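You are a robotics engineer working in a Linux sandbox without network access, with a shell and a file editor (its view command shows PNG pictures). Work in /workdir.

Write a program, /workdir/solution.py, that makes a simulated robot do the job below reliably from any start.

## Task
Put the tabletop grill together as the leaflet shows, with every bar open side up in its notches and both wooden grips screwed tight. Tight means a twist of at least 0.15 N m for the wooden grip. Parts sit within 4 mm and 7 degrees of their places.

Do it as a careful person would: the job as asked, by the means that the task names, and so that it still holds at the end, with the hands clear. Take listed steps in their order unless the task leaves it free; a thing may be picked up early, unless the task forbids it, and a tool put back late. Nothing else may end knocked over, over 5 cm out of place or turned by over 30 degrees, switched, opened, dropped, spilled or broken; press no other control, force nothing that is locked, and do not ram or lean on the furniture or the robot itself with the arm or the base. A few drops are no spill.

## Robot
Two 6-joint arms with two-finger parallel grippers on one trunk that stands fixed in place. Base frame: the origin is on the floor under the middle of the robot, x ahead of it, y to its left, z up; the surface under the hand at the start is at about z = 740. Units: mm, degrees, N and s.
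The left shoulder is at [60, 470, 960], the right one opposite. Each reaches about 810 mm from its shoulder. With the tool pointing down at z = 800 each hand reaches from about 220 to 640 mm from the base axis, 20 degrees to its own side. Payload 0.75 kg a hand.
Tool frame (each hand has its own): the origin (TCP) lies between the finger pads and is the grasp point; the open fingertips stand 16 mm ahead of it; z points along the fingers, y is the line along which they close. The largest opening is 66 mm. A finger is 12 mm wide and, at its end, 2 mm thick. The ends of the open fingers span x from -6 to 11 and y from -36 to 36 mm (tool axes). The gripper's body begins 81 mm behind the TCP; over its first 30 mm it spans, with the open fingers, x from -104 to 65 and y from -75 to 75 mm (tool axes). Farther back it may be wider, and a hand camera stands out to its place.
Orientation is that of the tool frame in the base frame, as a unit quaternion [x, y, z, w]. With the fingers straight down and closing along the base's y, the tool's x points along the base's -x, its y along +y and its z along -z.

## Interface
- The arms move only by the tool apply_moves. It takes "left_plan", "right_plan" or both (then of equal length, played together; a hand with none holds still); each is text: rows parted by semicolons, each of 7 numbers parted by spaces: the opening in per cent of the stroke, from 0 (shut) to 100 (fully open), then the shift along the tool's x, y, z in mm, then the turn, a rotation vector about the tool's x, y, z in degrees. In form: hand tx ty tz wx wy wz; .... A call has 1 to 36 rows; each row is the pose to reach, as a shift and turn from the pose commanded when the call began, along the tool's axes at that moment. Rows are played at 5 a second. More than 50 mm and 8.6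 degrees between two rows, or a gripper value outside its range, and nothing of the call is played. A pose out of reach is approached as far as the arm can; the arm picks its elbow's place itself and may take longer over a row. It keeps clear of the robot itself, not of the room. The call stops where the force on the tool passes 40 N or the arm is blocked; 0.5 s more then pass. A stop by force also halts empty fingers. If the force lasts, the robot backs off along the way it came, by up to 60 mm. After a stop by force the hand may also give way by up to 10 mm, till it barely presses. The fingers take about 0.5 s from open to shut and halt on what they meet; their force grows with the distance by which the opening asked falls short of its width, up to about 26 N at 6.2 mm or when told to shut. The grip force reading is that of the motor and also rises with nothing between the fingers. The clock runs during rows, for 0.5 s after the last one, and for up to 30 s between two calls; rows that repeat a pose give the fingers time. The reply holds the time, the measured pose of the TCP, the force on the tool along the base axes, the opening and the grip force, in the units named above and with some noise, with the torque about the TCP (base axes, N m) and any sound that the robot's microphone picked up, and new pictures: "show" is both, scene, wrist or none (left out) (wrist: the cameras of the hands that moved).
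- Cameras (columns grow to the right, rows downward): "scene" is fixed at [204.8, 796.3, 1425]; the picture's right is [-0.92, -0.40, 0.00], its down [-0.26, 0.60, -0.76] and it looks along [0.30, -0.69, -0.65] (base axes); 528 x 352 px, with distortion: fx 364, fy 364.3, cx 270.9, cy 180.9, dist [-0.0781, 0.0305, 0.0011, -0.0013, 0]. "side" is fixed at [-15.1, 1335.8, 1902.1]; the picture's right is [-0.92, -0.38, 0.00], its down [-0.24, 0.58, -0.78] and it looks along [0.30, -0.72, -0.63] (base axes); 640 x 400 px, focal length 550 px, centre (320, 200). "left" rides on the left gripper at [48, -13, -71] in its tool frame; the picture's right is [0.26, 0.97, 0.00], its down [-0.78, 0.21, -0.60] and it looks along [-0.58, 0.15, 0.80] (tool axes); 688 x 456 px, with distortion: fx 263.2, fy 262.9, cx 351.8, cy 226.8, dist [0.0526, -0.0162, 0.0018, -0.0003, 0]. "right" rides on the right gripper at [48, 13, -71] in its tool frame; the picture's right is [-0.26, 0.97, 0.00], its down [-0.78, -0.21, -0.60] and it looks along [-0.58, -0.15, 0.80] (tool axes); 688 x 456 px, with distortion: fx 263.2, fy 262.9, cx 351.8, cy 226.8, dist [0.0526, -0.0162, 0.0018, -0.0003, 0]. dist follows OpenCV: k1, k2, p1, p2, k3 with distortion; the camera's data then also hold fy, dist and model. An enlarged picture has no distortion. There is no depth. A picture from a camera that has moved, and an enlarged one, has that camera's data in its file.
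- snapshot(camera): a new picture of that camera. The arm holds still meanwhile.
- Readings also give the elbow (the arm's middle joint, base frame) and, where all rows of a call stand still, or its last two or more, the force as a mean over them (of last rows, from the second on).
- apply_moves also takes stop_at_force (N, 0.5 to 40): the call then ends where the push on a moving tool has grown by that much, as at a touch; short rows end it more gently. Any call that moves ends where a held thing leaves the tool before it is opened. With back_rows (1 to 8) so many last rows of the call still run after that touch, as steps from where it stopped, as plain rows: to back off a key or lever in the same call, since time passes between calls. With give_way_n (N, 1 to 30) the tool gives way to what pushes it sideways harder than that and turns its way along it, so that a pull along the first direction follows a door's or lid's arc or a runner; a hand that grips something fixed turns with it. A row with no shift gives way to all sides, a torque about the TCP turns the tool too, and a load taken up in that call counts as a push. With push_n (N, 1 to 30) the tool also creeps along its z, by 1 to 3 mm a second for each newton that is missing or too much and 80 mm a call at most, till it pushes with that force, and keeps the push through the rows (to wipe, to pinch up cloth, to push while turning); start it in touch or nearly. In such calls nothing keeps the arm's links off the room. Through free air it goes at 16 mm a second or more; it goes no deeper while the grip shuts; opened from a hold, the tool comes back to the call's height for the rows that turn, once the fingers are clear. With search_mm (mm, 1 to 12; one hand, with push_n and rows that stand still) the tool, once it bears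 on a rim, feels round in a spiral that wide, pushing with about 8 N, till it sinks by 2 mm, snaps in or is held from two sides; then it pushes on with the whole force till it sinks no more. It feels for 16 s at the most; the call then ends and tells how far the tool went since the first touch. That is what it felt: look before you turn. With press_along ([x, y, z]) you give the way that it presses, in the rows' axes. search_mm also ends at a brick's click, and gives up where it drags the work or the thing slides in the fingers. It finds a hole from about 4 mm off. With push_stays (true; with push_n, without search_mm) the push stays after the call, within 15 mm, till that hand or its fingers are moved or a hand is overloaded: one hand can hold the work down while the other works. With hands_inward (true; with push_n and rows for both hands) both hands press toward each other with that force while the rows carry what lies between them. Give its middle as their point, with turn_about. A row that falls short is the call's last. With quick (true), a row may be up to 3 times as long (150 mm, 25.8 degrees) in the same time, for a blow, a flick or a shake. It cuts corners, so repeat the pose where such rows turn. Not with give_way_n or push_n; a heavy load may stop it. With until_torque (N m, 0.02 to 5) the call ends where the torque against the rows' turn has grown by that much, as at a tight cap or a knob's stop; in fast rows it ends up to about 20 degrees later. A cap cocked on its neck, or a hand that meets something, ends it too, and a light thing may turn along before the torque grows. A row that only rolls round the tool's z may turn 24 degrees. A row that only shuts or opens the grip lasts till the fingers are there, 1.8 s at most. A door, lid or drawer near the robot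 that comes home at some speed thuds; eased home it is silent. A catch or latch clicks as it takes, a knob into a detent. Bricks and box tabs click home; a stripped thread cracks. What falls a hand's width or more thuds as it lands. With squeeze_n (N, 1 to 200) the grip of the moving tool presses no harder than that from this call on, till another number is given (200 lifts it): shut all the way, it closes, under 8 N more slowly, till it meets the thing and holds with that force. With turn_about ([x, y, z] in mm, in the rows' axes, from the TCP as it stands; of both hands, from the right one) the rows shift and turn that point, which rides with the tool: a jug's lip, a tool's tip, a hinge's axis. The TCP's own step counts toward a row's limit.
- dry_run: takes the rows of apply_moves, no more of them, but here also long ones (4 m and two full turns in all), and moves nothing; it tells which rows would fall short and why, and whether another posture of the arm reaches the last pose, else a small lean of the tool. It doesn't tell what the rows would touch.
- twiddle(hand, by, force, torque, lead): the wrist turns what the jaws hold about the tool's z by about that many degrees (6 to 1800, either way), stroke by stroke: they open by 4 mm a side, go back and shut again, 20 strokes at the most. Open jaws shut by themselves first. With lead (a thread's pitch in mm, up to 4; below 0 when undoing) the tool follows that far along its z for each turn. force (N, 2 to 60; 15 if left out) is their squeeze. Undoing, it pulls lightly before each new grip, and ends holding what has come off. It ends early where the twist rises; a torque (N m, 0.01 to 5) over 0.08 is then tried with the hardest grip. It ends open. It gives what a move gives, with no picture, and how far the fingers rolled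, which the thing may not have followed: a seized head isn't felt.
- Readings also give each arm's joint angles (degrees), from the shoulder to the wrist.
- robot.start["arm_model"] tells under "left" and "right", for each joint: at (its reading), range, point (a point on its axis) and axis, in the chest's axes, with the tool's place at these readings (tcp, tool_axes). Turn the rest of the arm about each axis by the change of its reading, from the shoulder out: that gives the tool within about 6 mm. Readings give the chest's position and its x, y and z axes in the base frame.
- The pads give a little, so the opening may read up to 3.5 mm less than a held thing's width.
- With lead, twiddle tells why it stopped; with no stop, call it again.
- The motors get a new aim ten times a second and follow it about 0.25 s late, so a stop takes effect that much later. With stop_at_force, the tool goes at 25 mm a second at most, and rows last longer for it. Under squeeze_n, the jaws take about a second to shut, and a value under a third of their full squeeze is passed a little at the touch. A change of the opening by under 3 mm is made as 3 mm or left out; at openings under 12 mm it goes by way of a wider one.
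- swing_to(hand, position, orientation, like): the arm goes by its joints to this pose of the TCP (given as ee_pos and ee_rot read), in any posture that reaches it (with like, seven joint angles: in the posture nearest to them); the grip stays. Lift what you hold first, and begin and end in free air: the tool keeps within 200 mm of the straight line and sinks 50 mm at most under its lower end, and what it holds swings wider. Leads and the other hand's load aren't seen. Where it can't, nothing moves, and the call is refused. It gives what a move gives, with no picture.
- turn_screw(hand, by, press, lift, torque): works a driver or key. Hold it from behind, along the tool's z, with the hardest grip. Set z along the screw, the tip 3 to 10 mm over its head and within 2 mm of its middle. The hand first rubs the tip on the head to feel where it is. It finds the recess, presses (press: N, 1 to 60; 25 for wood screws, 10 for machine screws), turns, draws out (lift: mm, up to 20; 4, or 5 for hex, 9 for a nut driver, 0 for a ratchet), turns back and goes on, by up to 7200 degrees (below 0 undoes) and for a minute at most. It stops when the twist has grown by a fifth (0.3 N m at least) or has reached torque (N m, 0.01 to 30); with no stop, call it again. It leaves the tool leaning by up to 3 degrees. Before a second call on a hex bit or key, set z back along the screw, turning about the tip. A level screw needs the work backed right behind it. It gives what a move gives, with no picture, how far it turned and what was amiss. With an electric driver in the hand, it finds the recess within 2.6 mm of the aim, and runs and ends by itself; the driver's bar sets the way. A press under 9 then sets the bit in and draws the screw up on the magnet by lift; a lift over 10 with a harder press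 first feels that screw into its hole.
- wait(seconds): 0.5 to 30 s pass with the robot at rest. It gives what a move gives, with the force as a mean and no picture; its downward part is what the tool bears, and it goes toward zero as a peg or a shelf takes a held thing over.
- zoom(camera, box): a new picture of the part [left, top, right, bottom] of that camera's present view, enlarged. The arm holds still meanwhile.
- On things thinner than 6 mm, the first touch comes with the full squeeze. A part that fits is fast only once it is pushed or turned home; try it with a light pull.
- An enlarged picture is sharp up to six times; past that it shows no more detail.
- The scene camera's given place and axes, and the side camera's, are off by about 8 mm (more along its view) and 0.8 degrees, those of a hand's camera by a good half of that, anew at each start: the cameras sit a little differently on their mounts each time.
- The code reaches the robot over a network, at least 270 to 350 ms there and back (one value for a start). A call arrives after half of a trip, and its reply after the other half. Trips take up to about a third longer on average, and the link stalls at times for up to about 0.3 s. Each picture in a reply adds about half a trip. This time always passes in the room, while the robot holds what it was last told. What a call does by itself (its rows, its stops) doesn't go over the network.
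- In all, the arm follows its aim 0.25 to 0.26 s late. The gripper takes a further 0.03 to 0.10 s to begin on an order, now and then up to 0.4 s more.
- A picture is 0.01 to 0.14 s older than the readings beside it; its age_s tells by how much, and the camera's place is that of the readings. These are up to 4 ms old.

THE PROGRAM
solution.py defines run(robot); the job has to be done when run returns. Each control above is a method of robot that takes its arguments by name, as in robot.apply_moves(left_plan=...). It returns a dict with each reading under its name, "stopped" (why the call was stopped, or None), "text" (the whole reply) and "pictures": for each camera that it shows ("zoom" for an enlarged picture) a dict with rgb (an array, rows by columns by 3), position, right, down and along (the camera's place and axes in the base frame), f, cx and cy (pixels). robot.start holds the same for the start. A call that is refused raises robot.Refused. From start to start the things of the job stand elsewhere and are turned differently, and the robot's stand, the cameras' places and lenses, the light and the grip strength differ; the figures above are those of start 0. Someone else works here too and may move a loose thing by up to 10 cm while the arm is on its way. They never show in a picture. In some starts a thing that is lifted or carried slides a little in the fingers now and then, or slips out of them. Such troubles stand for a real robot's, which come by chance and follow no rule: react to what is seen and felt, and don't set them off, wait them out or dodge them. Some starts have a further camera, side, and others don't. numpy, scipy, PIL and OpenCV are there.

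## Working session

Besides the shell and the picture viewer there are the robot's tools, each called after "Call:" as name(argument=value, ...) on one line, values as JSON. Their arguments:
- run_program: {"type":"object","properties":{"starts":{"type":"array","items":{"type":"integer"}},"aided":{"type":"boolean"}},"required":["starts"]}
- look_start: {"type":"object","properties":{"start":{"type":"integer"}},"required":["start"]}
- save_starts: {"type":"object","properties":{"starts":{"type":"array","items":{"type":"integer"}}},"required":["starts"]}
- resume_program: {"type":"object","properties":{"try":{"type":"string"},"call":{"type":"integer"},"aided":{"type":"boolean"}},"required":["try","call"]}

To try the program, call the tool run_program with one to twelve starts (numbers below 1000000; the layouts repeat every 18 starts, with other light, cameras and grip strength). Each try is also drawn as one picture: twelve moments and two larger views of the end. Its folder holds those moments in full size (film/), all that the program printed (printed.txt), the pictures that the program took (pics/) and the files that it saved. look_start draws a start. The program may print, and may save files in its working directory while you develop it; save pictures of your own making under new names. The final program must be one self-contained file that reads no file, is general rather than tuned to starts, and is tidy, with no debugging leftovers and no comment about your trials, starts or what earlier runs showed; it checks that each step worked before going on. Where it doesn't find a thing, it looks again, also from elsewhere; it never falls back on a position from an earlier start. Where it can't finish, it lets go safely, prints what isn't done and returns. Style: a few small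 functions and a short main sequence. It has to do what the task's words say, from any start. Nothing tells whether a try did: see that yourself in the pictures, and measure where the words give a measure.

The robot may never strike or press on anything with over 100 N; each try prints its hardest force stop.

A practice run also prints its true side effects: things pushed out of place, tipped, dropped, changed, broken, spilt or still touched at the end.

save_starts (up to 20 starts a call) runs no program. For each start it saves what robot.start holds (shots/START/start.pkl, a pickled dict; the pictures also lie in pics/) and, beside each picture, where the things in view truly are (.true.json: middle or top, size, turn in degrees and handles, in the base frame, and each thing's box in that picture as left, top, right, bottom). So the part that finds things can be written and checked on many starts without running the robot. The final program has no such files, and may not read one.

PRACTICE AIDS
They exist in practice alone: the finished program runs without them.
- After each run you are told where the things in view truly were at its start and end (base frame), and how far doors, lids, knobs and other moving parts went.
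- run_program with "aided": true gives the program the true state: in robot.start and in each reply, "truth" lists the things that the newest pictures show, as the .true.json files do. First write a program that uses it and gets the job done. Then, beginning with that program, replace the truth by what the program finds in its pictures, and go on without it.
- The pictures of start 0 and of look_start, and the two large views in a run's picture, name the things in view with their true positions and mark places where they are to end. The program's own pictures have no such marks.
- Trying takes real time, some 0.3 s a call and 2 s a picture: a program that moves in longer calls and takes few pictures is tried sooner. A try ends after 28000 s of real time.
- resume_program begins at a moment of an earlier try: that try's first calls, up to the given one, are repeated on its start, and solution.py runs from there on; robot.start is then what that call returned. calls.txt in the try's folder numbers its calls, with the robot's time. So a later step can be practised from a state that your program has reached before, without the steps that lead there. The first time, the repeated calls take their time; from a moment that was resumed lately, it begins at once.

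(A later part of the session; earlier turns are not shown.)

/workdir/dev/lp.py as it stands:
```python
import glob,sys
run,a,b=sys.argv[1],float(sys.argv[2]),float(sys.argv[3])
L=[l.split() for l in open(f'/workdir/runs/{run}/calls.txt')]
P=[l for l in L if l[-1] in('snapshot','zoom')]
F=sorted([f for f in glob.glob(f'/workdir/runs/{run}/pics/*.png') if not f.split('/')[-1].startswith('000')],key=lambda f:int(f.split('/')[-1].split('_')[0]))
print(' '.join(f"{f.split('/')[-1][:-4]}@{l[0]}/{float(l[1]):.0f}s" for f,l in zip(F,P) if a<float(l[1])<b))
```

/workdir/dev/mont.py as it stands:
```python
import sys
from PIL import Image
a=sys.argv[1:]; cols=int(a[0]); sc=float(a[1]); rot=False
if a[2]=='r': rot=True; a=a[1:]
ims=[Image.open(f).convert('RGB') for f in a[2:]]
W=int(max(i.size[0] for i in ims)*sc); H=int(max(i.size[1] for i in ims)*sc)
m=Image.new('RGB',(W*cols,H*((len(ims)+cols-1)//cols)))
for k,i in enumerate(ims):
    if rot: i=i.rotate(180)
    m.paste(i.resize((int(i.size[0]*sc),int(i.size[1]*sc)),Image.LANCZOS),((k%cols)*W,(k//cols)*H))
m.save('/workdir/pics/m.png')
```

View /workdir/runs/042_start222/film.png

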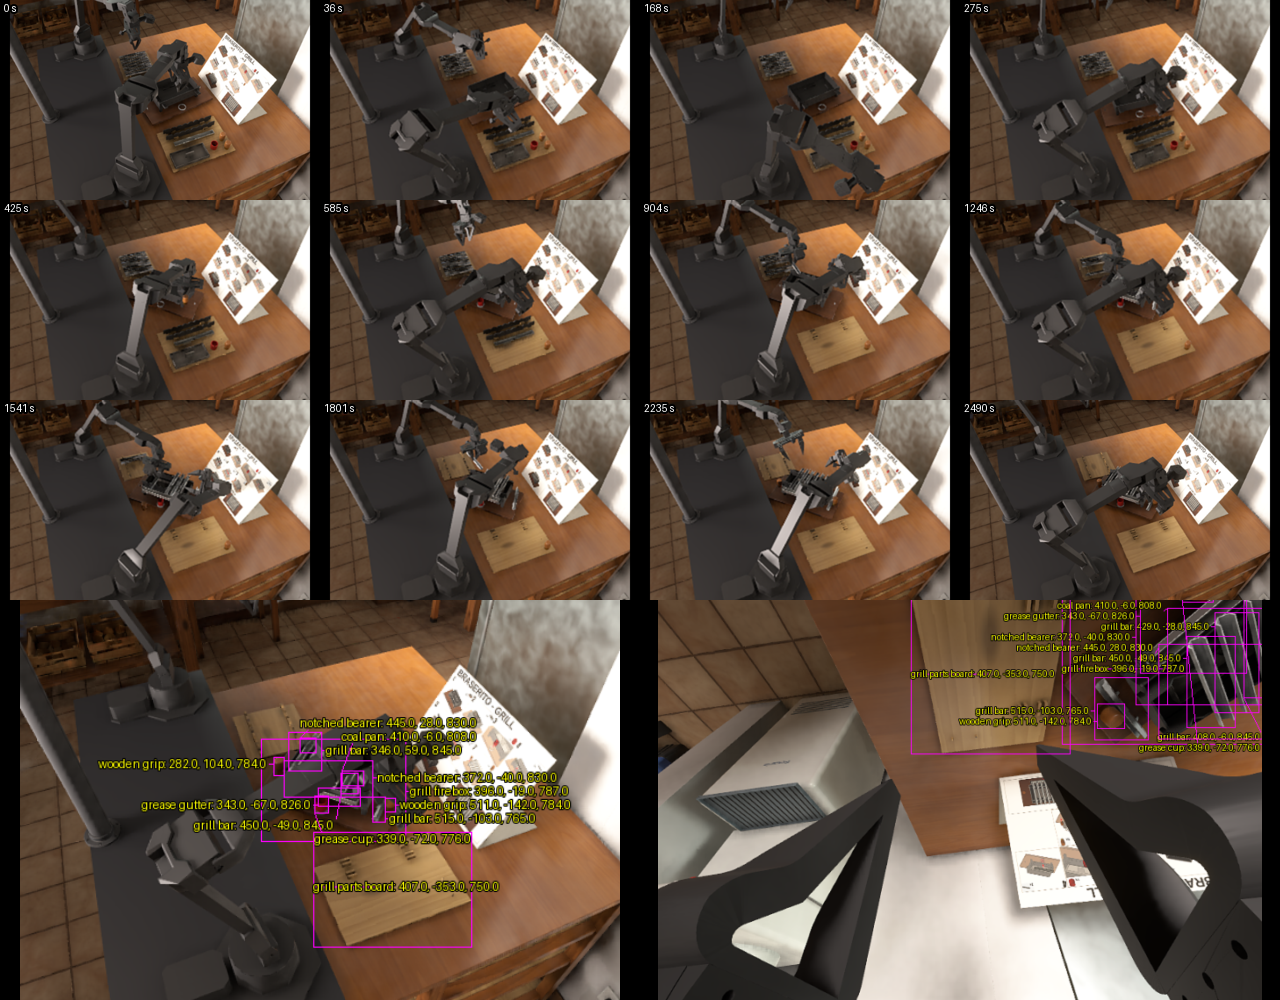

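```bash
cd /workdir/runs/042_start222/pics; python3 /workdir/dev/mont.py 4 0.72 517_left.png 527_left.png 531_zoom.png 545_left.png 547_zoom.png 551_right.png 568_zoom.png 571_right.png 573_zoom.png 577_zoom.png 580_zoom.png 584_zoom.png; cp /workdir/pics/m.png /workdir/pics/m1.png;  python3 /workdir/dev/mont.py 4 0.72 785_right.png 798_right.png 801_zoom.png 805_right.png 808_zoom.png 824_zoom.png 827_zoom.png 830_zoom.png 833_right.png 844_right.png 847_zoom.png 861_right.png
```

```text
(no output)
```

View /workdir/pics/m1.png

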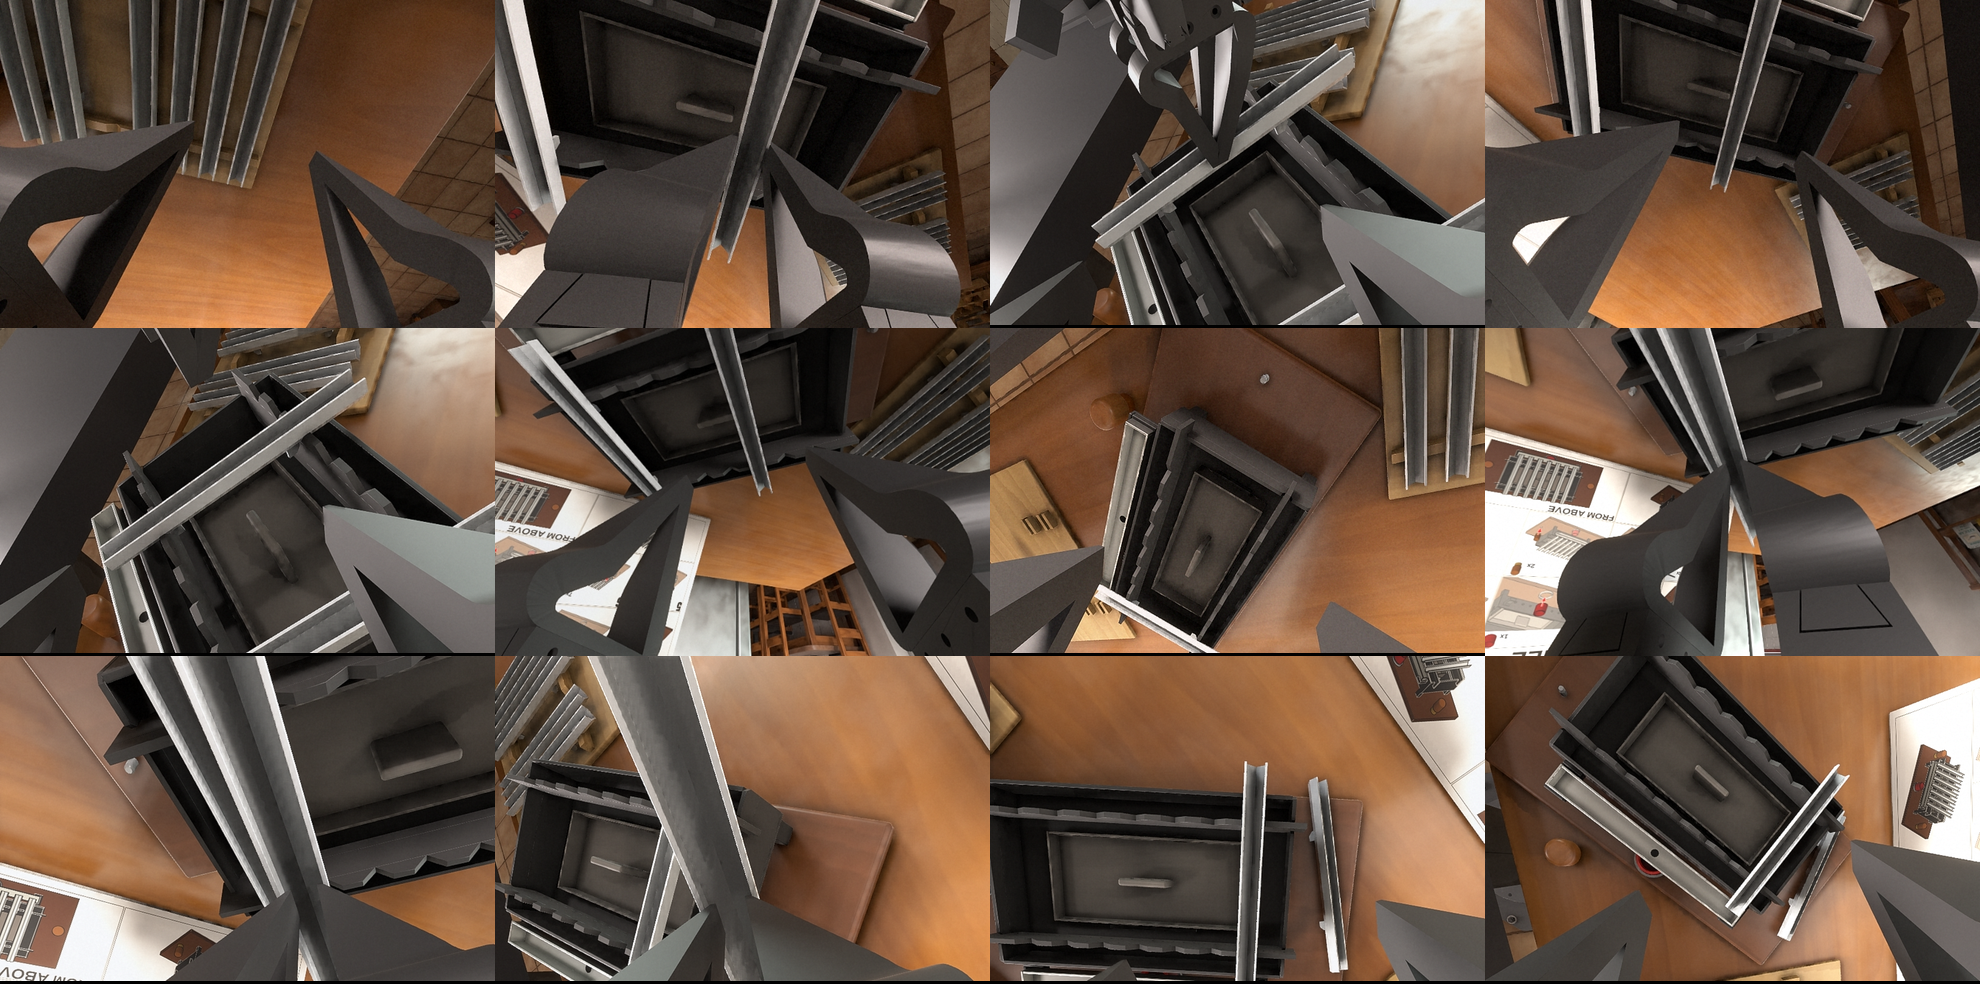

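View /workdir/pics/m.png

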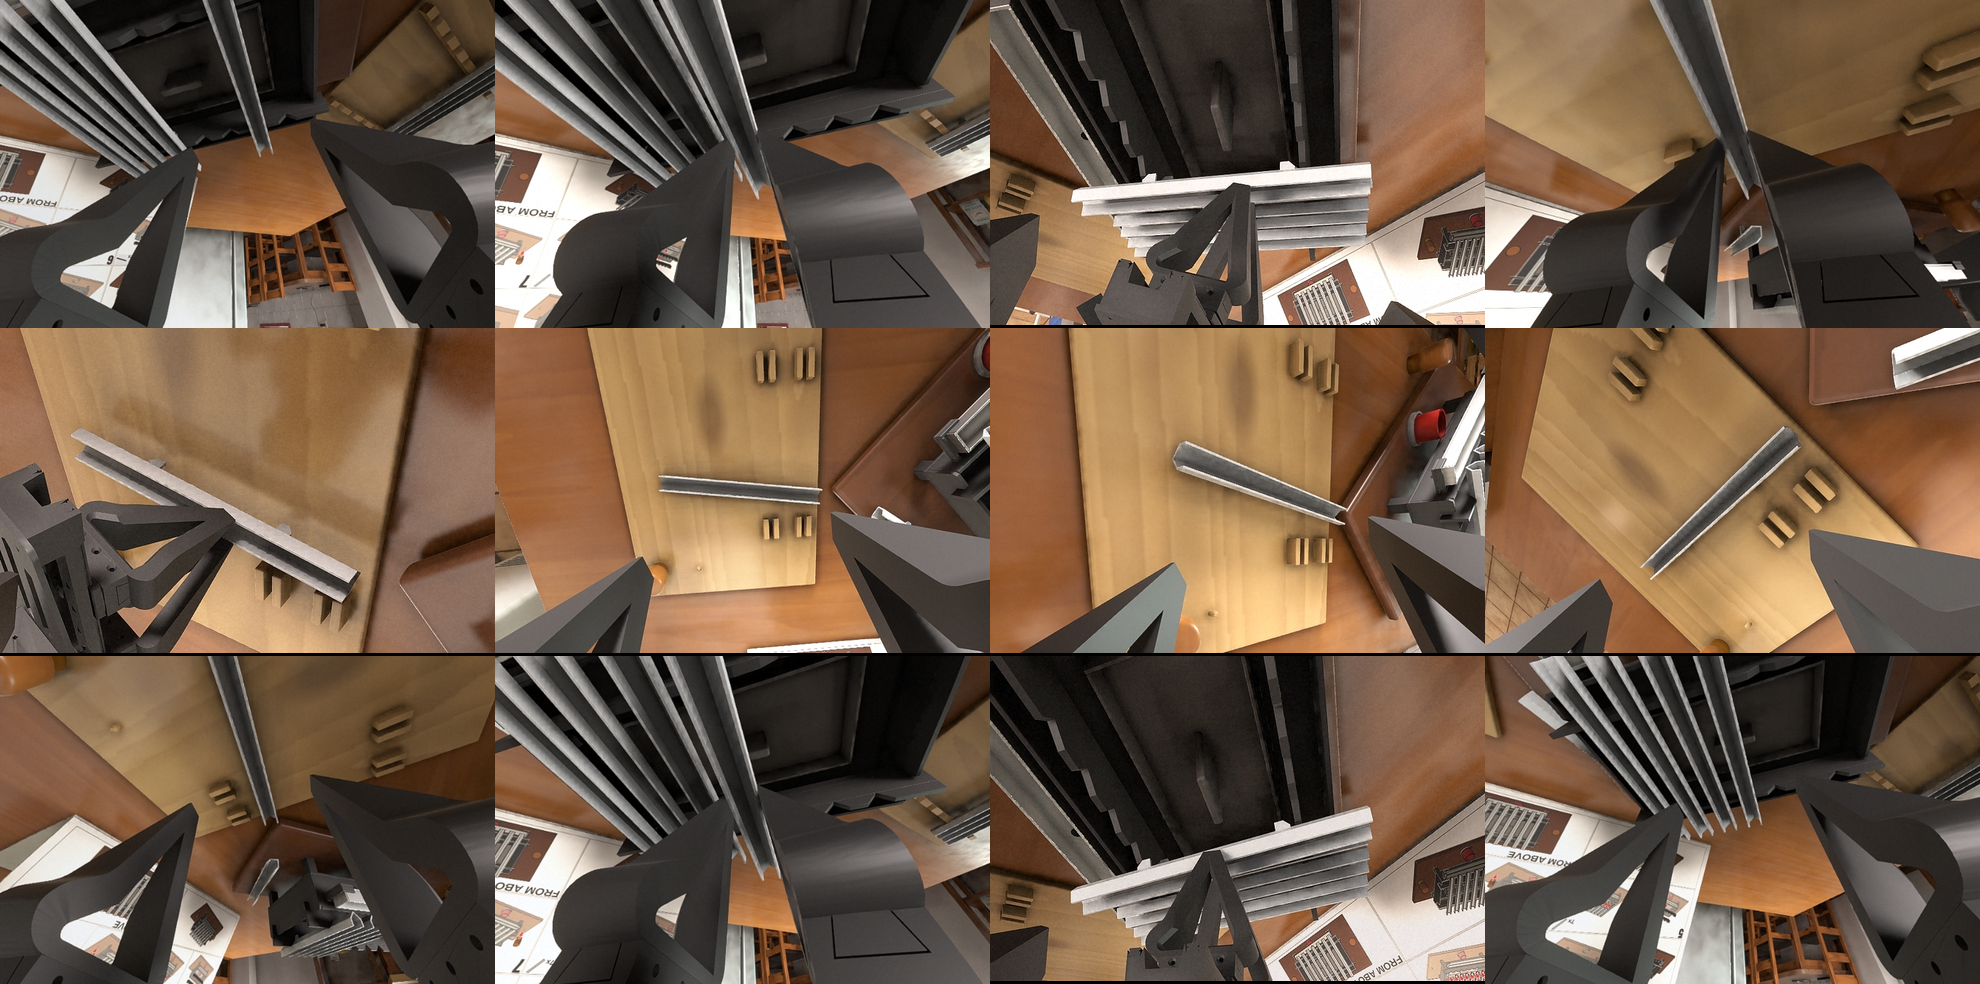

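```bash
cd /workdir; python3 dev/lp.py 042_start223 200 900; echo; python3 dev/lp.py 042_start223 1300 2200; ls runs/042_start223/film
```

```text
074_zoom@57/206s 077_zoom@60/213s 082_zoom@64/235s 086_zoom@68/244s 091_left@72/261s 110_left@89/287s 114_right@93/298s 133_right@110/327s 136_left@113/334s 155_left@130/360s 160_right@134/389s 169_right@143/406s 173_zoom@146/412s 181_right@154/423s 183_zoom@156/425s 187_right@159/449s 196_right@168/465s 200_zoom@171/471s 212_right@183/487s 214_zoom@185/489s 218_right@188/505s 235_zoom@204/538s 239_zoom@208/549s 242_zoom@211/555s 246_right@214/574s 256_right@224/591s 259_zoom@227/597s 268_right@235/608s 270_zoom@237/610s 274_left@241/630s 286_left@252/650s 290_zoom@256/660s 302_left@267/674s 304_zoom@269/676s 308_right@273/696s 318_right@282/712s 321_zoom@285/720s 333_right@297/735s 335_zoom@299/737s 338_right@302/745s 351_right@314/772s 354_zoom@317/778s 367_right@329/794s 369_zoom@331/795s 372_zoom@334/801s 375_zoom@337/807s 381_left@343/828s 394_left@355/849s 397_zoom@358/858s 408_left@369/872s 410_zoom@371/873s 415_zoom@375/885s 418_zoom@378/892s 421_right@381/898s

659_left@612/1312s 661_zoom@614/1314s 664_left@617/1325s 675_left@627/1343s 678_zoom@630/1348s 695_left@647/1368s 697_zoom@649/1370s 700_left@652/1380s 710_left@662/1398s 713_zoom@665/1403s 730_left@681/1422s 732_zoom@683/1424s 735_left@686/1433s 747_left@698/1456s 750_zoom@701/1463s 765_left@716/1482s 767_zoom@718/1484s 771_left@721/1492s 782_left@732/1516s 785_zoom@735/1522s 800_left@750/1541s 802_zoom@752/1543s 805_left@755/1551s 816_left@765/1571s 819_zoom@768/1575s 832_left@781/1591s 834_zoom@783/1593s 837_zoom@786/1600s 840_zoom@789/1606s 843_left@792/1612s 853_left@802/1631s 856_zoom@805/1636s 900_left@848/1741s 902_zoom@850/1743s 906_right@853/1750s 924_zoom@871/1786s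 927_zoom@874/1795s 930_zoom@877/1801s 933_zoom@880/1810s 936_zoom@883/1818s 939_zoom@886/1826s 942_zoom@889/1834s 946_zoom@892/1843s 949_zoom@895/1852s 953_zoom@899/1863s 956_zoom@902/1871s 959_zoom@905/1881s 962_zoom@908/1891s 965_zoom@911/1899s 968_zoom@914/1907s 971_zoom@917/1913s 974_zoom@920/1922s 977_zoom@923/1930s 980_zoom@926/1938s 984_zoom@929/1944s 988_zoom@933/1953s 991_zoom@936/1962s 994_zoom@939/1968s 997_zoom@942/1976s 1001_zoom@946/1989s 1004_zoom@949/1996s 1007_zoom@952/2004s 1010_zoom@955/2012s 1013_zoom@958/2020s 1016_zoom@961/2028s 1023_zoom@967/2047s 1026_zoom@970/2054s 1029_zoom@973/2061s 1032_zoom@976/2069s 1035_zoom@979/2077s 1038_zoom@982/2085s 1041_zoom@985/2092s 1044_zoom@988/2101s 1047_zoom@991/2109s 1050_zoom@994/2117s 1053_zoom@997/2124s 1056_zoom@1000/2133s 1059_zoom@1003/2143s 1062_zoom@1006/2152s 1066_zoom@1009/2162s 1069_zoom@1012/2169s 1072_zoom@1015/2177s 1075_zoom@1018/2184s 1078_zoom@1021/2191s 1081_zoom@1024/2199s
00_0s.png
01_47s.png
02_184s.png
03_336s.png
04_573s.png
05_881s.png
06_1209s.png
07_1570s.png
08_1943s.png
09_2398s.png
10_2958s.png
11_3556s.png
```

View /workdir/runs/042_start223/film.png

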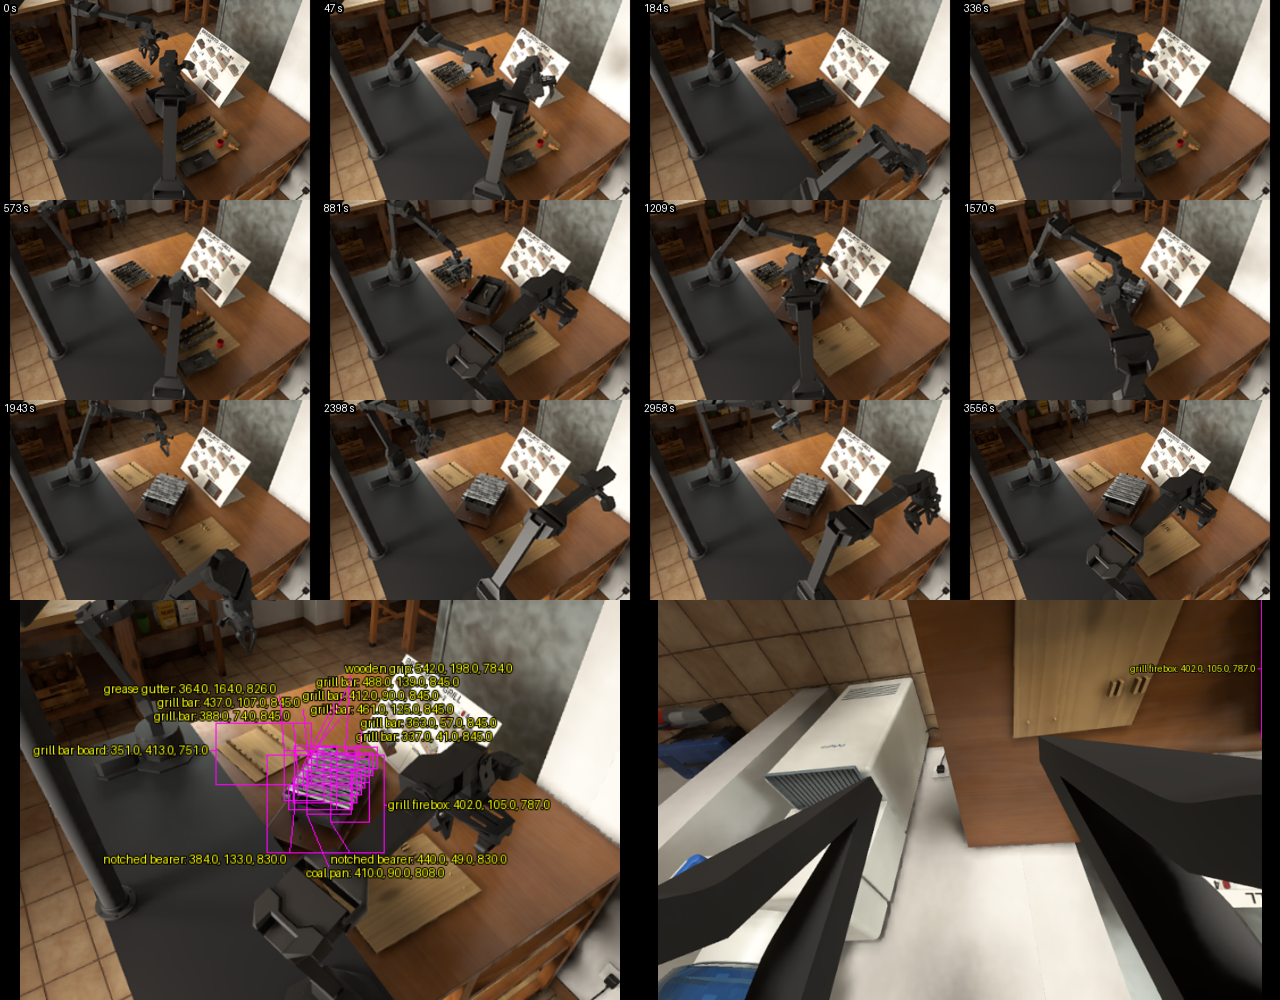

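```bash
cd /workdir; ls; wc -l src/*; ls runs | tail -15; cat src/j_skills.py
```

```text
dev
log.txt
pics
runs
shots
solution.py
src
start0
summ.py
   132 src/a_geom.py
   166 src/b_shapes.py
   137 src/c_vision.py
   220 src/d_world.py
    69 src/e_parts.py
   279 src/f_search.py
   193 src/g_motion.py
   259 src/h_look.py
   151 src/i_plan.py
   246 src/j_skills.py
   152 src/k_drag.py
   142 src/l_job.py
    19 src/z_main.py
  2165 total
041_start200
041_start203
041_start206
042_start216
042_start217
042_start218
042_start219
042_start220
042_start221
042_start222
042_start223
042_start224
042_start225
042_start226
042_start227
# ---------------------------------------------------------------- picking and placing

FINGERTIPS = block((-25, 25), (-15, 15), [16])
SPIRAL = np.concatenate([circle(0, 0, 0, radius, count)[1:, :2] for radius, count in ((0, 1), (1.5, 6), (3, 9))])


def recheck(world, thing, view):
    """Makes sure of a thing in a view, or else in an enlarged one. Where it has moved much, it is found again and the plan is void."""
    before = thing.pose
    if thing not in observe(world, view):
        view = take_picture(world, view.arm, outline(thing)[1])
        if thing not in observe(world, view):
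            relocate(world, thing, [(before, ANYHOW if thing.kind.grasps else LEVEL)], [view])
            if not is_at(thing, before, 6):
                raise Trouble(f"the {thing.kind.name} has moved")


def grasp_depth(thing, tool):
    """How far the fingertips reach down past the thing's top."""
    own = carry(inv(tool) @ thing.pose, thing.shape.skin)
    return 16 - own[norm(own[:, :2], axis=1) < 25, 2].min()


def close_on(world, thing, arm, grasp):
    """Looks at a thing from just above, goes down round it and shuts the fingers; returns the tool's goal."""
    def aim():
        tools, costs = best_tools(arm, thing.kind, *as_grasped(thing.kind, thing.pose[None], grasp), obstacles(world, thing))
        if costs[0] == np.inf:
            raise Trouble("no room for the grasp")
        return tools[0]

    arm.opening = OPEN
    world.loosen(thing, (0.3, 0.3, 1, 1.5, 1.5, 0.3) if thing.kind.grasps else SLACK)
    for again in range(4):
        travel(world, arm, arm.joints(aim() @ HOVER))
        if again:
            observe(world, take_picture(world, arm))
        else:
            recheck(world, thing, take_picture(world, arm))
        tool = aim()
        gap = step_of(inv(arm.tool()) @ tool @ HOVER)
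        if norm(gap[:3]) < 8 and norm(gap[3:]) < 15:
            break
    else:
        raise Trouble(f"the hand does not get over the {thing.kind.name}")
    arm.opening, depth = as_grasped(thing.kind, thing.pose[None], grasp)[1].opening, grasp_depth(thing, tool) + 4
    follow(world, arm, line(arm, arm.tool(), tool @ shift(z=-depth), 12))
    settle(world, arm, tool @ shift(z=-depth), FINGERTIPS, 1.2)
    for left in (0.6 * depth, 0.25 * depth, -grasp.sink):
        nudge(world, arm, tool @ shift(z=-left), FINGERTIPS, 0.3)
        if (inv(arm.tool()) @ tool)[2, 3] > max(0, left) + 6.5:
            raise Trouble(f"the fingers have met something over the {thing.kind.name}")
    settle(world, arm, tool @ shift(z=grasp.sink), FINGERTIPS, 1.2)
    shut(world, arm, thing, grasp)
    return tool


def holds(arm, grasp):
    """Whether the opening suits the grasp; the pads give a little."""
    return max(grasp.width - 4, 0.3) < arm.width < grasp.width + 2.5


def shut(world, arm, thing, grasp):
    arm.squeeze = 15 if thing.kind is GREASE_CUP else FULL_SQUEEZE
    set_opening(world, arm, 0)
    width = arm.width
    if not holds(arm, grasp):
        let_go(world, arm, max(grasp.opening, min(OPEN, width + 8)))
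        if thing.kind.grasps:
            thing.lose()
        else:
            world.loosen(thing, LEVEL)
        raise Trouble(f"the fingers shut to {width} mm on the {thing.kind.name}")


def pick(world, thing, arm, grasp):
    tool = close_on(world, thing, arm, grasp)
    centred = frame(step_of(inv(arm.tool()) @ tool) * (0, 1, 0, 1, 0, 1)) @ inv(grasp.tool)
    thing.holder, thing.grasp, thing.source, arm.held = arm, grasp, arm.tool() @ centred, thing
    world.put(thing, centred, (0.7, 1, 0.7, 1, 0.4, 1))


def set_down(world, arm):
    """From here on a held part counts as standing where it is."""
    thing, arm.held = arm.held, None
    if thing:
        pose, thing.holder = thing.where(), None
        world.put(thing, pose, (2, 2, 1.5, 2, 2, 2))


def let_go(world, arm, opening):
    """Opens the fingers and draws them back."""
    set_down(world, arm)
    set_opening(world, arm, opening)
    start, arm.squeeze = arm.tool(), FULL_SQUEEZE
    follow(world, arm, line(arm, start, start @ shift(z=-30), 6))
    arm.opening = OPEN
    follow(world, arm, line(arm, arm.tool(), start @ HOVER, 15))


def outline(thing):
    """Points on a part and round it."""
    points = carry(thing.where(), thing.shape.skin[::1 + len(thing.shape.skin) // 40])
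    return points, np.concatenate([points + d for d in block((-30, 30), (-30, 30), [-15])])


def shows_rims(world, view, bar):
    """Whether both rims of a bar show bright against its hollow, as they do from above while it is open side up."""
    picture, pose, xs = view.picture, world.relative(view, bar)[0], np.arange(-80, 81, 4)
    xs = xs[unhidden(picture, carry(pose, block(xs, [0], BAR.high[2:])), world.screens(view, bar))]
    if len(xs) < 5:
        return True
    ys = np.add.outer((-1.5, 0, 1.5), np.outer((-1, 1), (8, 7.35, 6.7, 4.5, 3)))
    points = carry(pose, block(xs, ys.ravel(), BAR.high[2:])).reshape(len(xs), -1, 3)
    light = picture.at(picture.log, picture.project(points)).mean(-1).reshape(-1, *ys.shape)
    return np.median(light[..., :3].max(-1) - light[..., 3:].max(-1), 0).min(1).max() > 0.15


def watch(world, thing, board):
    """Measures how a part sits in the fingers, and the board under it, by the hand's own camera and by the other's.
    Returns the own camera's view."""
    arm, other = thing.holder, world.other(thing.holder)
    world.loosen(thing, (0.3, 4, 0.3, 3, 0.1, 3))
    views = [take_picture(world, arm)]
    matched = observe(world, views[0])
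    if thing not in matched and not holds(arm, thing.grasp):
        thing.lose()
        raise Trouble(f"the {thing.kind.name} has slipped out")
    unlike = [unit(thing.where()[:3, 0] * sign) for sign in (1, -1)] if thing.kind.spins is BOTH_WAYS else []
    for _ in range(3):
        points, around = outline(thing)
        q = viewpoint(world, other, points, (220, 480), (25, 60), unlike, thing)
        if q is None:
            break
        travel(world, other, q)
        views.append(take_picture(world, other, around))
        seen = observe(world, views[-1])
        matched += seen
        if thing in seen:
            break
        unlike.append(sight(views[-1], points.mean(0)))
        world.loosen(thing, (1, 10, 1, 6, 0.2, 6))
        if all([observe(world, view, [thing]) for view in (views[0], views[-1])]):
            break
    if board not in matched and board.bears(thing.where()):
        for view in look_over(world, other, (*board.pose[:2, 3], 170), [], enlarge=False):
            recheck(world, board, view)
    return views[0]


def insert(world, thing, place, slack):
    """Lowers a held part until it bears; while it is over slack too high, feels round for the way in. Returns its height."""
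    arm, tool, offsets, excess = thing.holder, place @ inv(thing.pose), list(SPIRAL), 0
    span = max(25, 0.7 * thing.shape.high[0])
    marks = carry(thing.pose, block((-span, span), (-25, 25), [0]))

    def height():
        return (thing.where() - place)[2, 3]

    settle(world, arm, shift(z=height()) @ tool, marks, 0.8)
    for _ in range(40):
        before, down = height(), min(4.5, 7.5 - excess) * (excess < 6)
        if before < slack - 10 or not down and (before < slack or len(offsets) == 1):
            break
        offsets = offsets[not down:]
        nudge(world, arm, shift(*offsets[0], before - down) @ tool, marks, 0.2 if down else 0.55)
        excess = max(0, excess + down - abs(before - height()))
    return height()


def lower(world, thing, step, slack):
    """Carries a held part to the step's place, checks on it there and lets it down. Returns how high it stays."""
    arm, target = thing.holder, step.board.pose @ step.place
    lift = shift(z=8 - obstacles(world).room(carry(target, thing.shape.skin), 5))
    travel(world, arm, arm.joints(lift @ target @ inv(thing.pose)))
    view = watch(world, thing, step.board)
    if step.final and thing.kind is GRILL_BAR and not shows_rims(world, view, thing):
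        lay_aside(world, thing)
        raise Trouble("the bar is not open side up")
    return insert(world, thing, step.board.pose @ step.place, slack)


def lay_aside(world, thing):
    """Lays a held part on a free and level place, where it comes to rest by itself and can be found anew."""
    arm, grasp, relief = thing.holder, thing.grasp._replace(tool=inv(thing.pose)), obstacles(world, thing)
    places = np.concatenate([sort(world, thing.kind, ONE_WAY[0], relief) for sort in (level_places, bridges)])
    tools, costs = best_tools(arm, thing.kind, places, grasp, relief)
    if costs.min() == np.inf:
        raise Trouble(f"no room to lay the {thing.kind.name} aside")
    best = (costs + 4 * world.box.bears(places)).argmin()
    lower(world, thing, step_to(world, 0, arm, grasp, tools[best] @ thing.pose), 6)
    let_go(world, arm, grasp.opening + 6)
    thing.lose()


def leave(world, thing, step):
    """Lets go of a part and sees where it has come to rest."""
    let_go(world, step.arm, step.grasp.opening)
    if step.place[2, 2] < -0.3:
        return thing.lose()
    other, views = world.other(step.arm), [take_picture(world, step.arm)]
    if is_home(other):
        views += look_over(world, other, (*thing.pose[:2, 3], thing.shape.radius + 25), views)
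    else:
        views.append(take_picture(world, other, outline(thing)[1]))
    relocate(world, thing, [(step.board.pose @ step.place, SEATED), (thing.pose, ANYHOW)], views)


def roll(world, arm, angle, rate, **options):
    """Turns the last joint alone; clockwise seen from above is positive."""
    end = np.r_[arm.aim[:5], angle * arm.side]
    return command(world, arm, np.linspace(arm.aim, end, int(abs(end - arm.aim)[5] / rate) + 2)[1:], **options)


def resists(world, arm):
    """Whether what the fingers hold stays so tight under further turning that they slip on it."""
    torques = []
    for _ in range(4):
        roll(world, arm, arm.aim[5] * arm.side + 4, 5)
        torques.append(arm.torque[2])
    return np.mean(torques[1:]) > 0.18


def screw_tight(world, thing, step):
    """Turns a grip that stands on its stud, stroke by stroke. True once it is tight."""
    arm, upright = step.arm, step.board.pose @ step.place @ shift(z=54) @ turn("y", 180)

    def centre(within):
        settle(world, arm, upright @ turn("z", heading(inv(upright) @ arm.tool())), FINGERTIPS, within)

    set_down(world, arm)
    for _ in range(10):
        tight = roll(world, arm, 148, 7.2, until_torque=0.12) and holds(arm, step.grasp) and resists(world, arm)
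        if not holds(arm, step.grasp):
            raise Trouble("the fingers have slid off the wooden grip")
        if tight:
            return True
        set_opening(world, arm, 34)
        centre(2.5)
        if reason := roll(world, arm, -160, 22):
            raise Trouble(reason)
        centre(1.8)
        shut(world, arm, thing, step.grasp)
    return False
```

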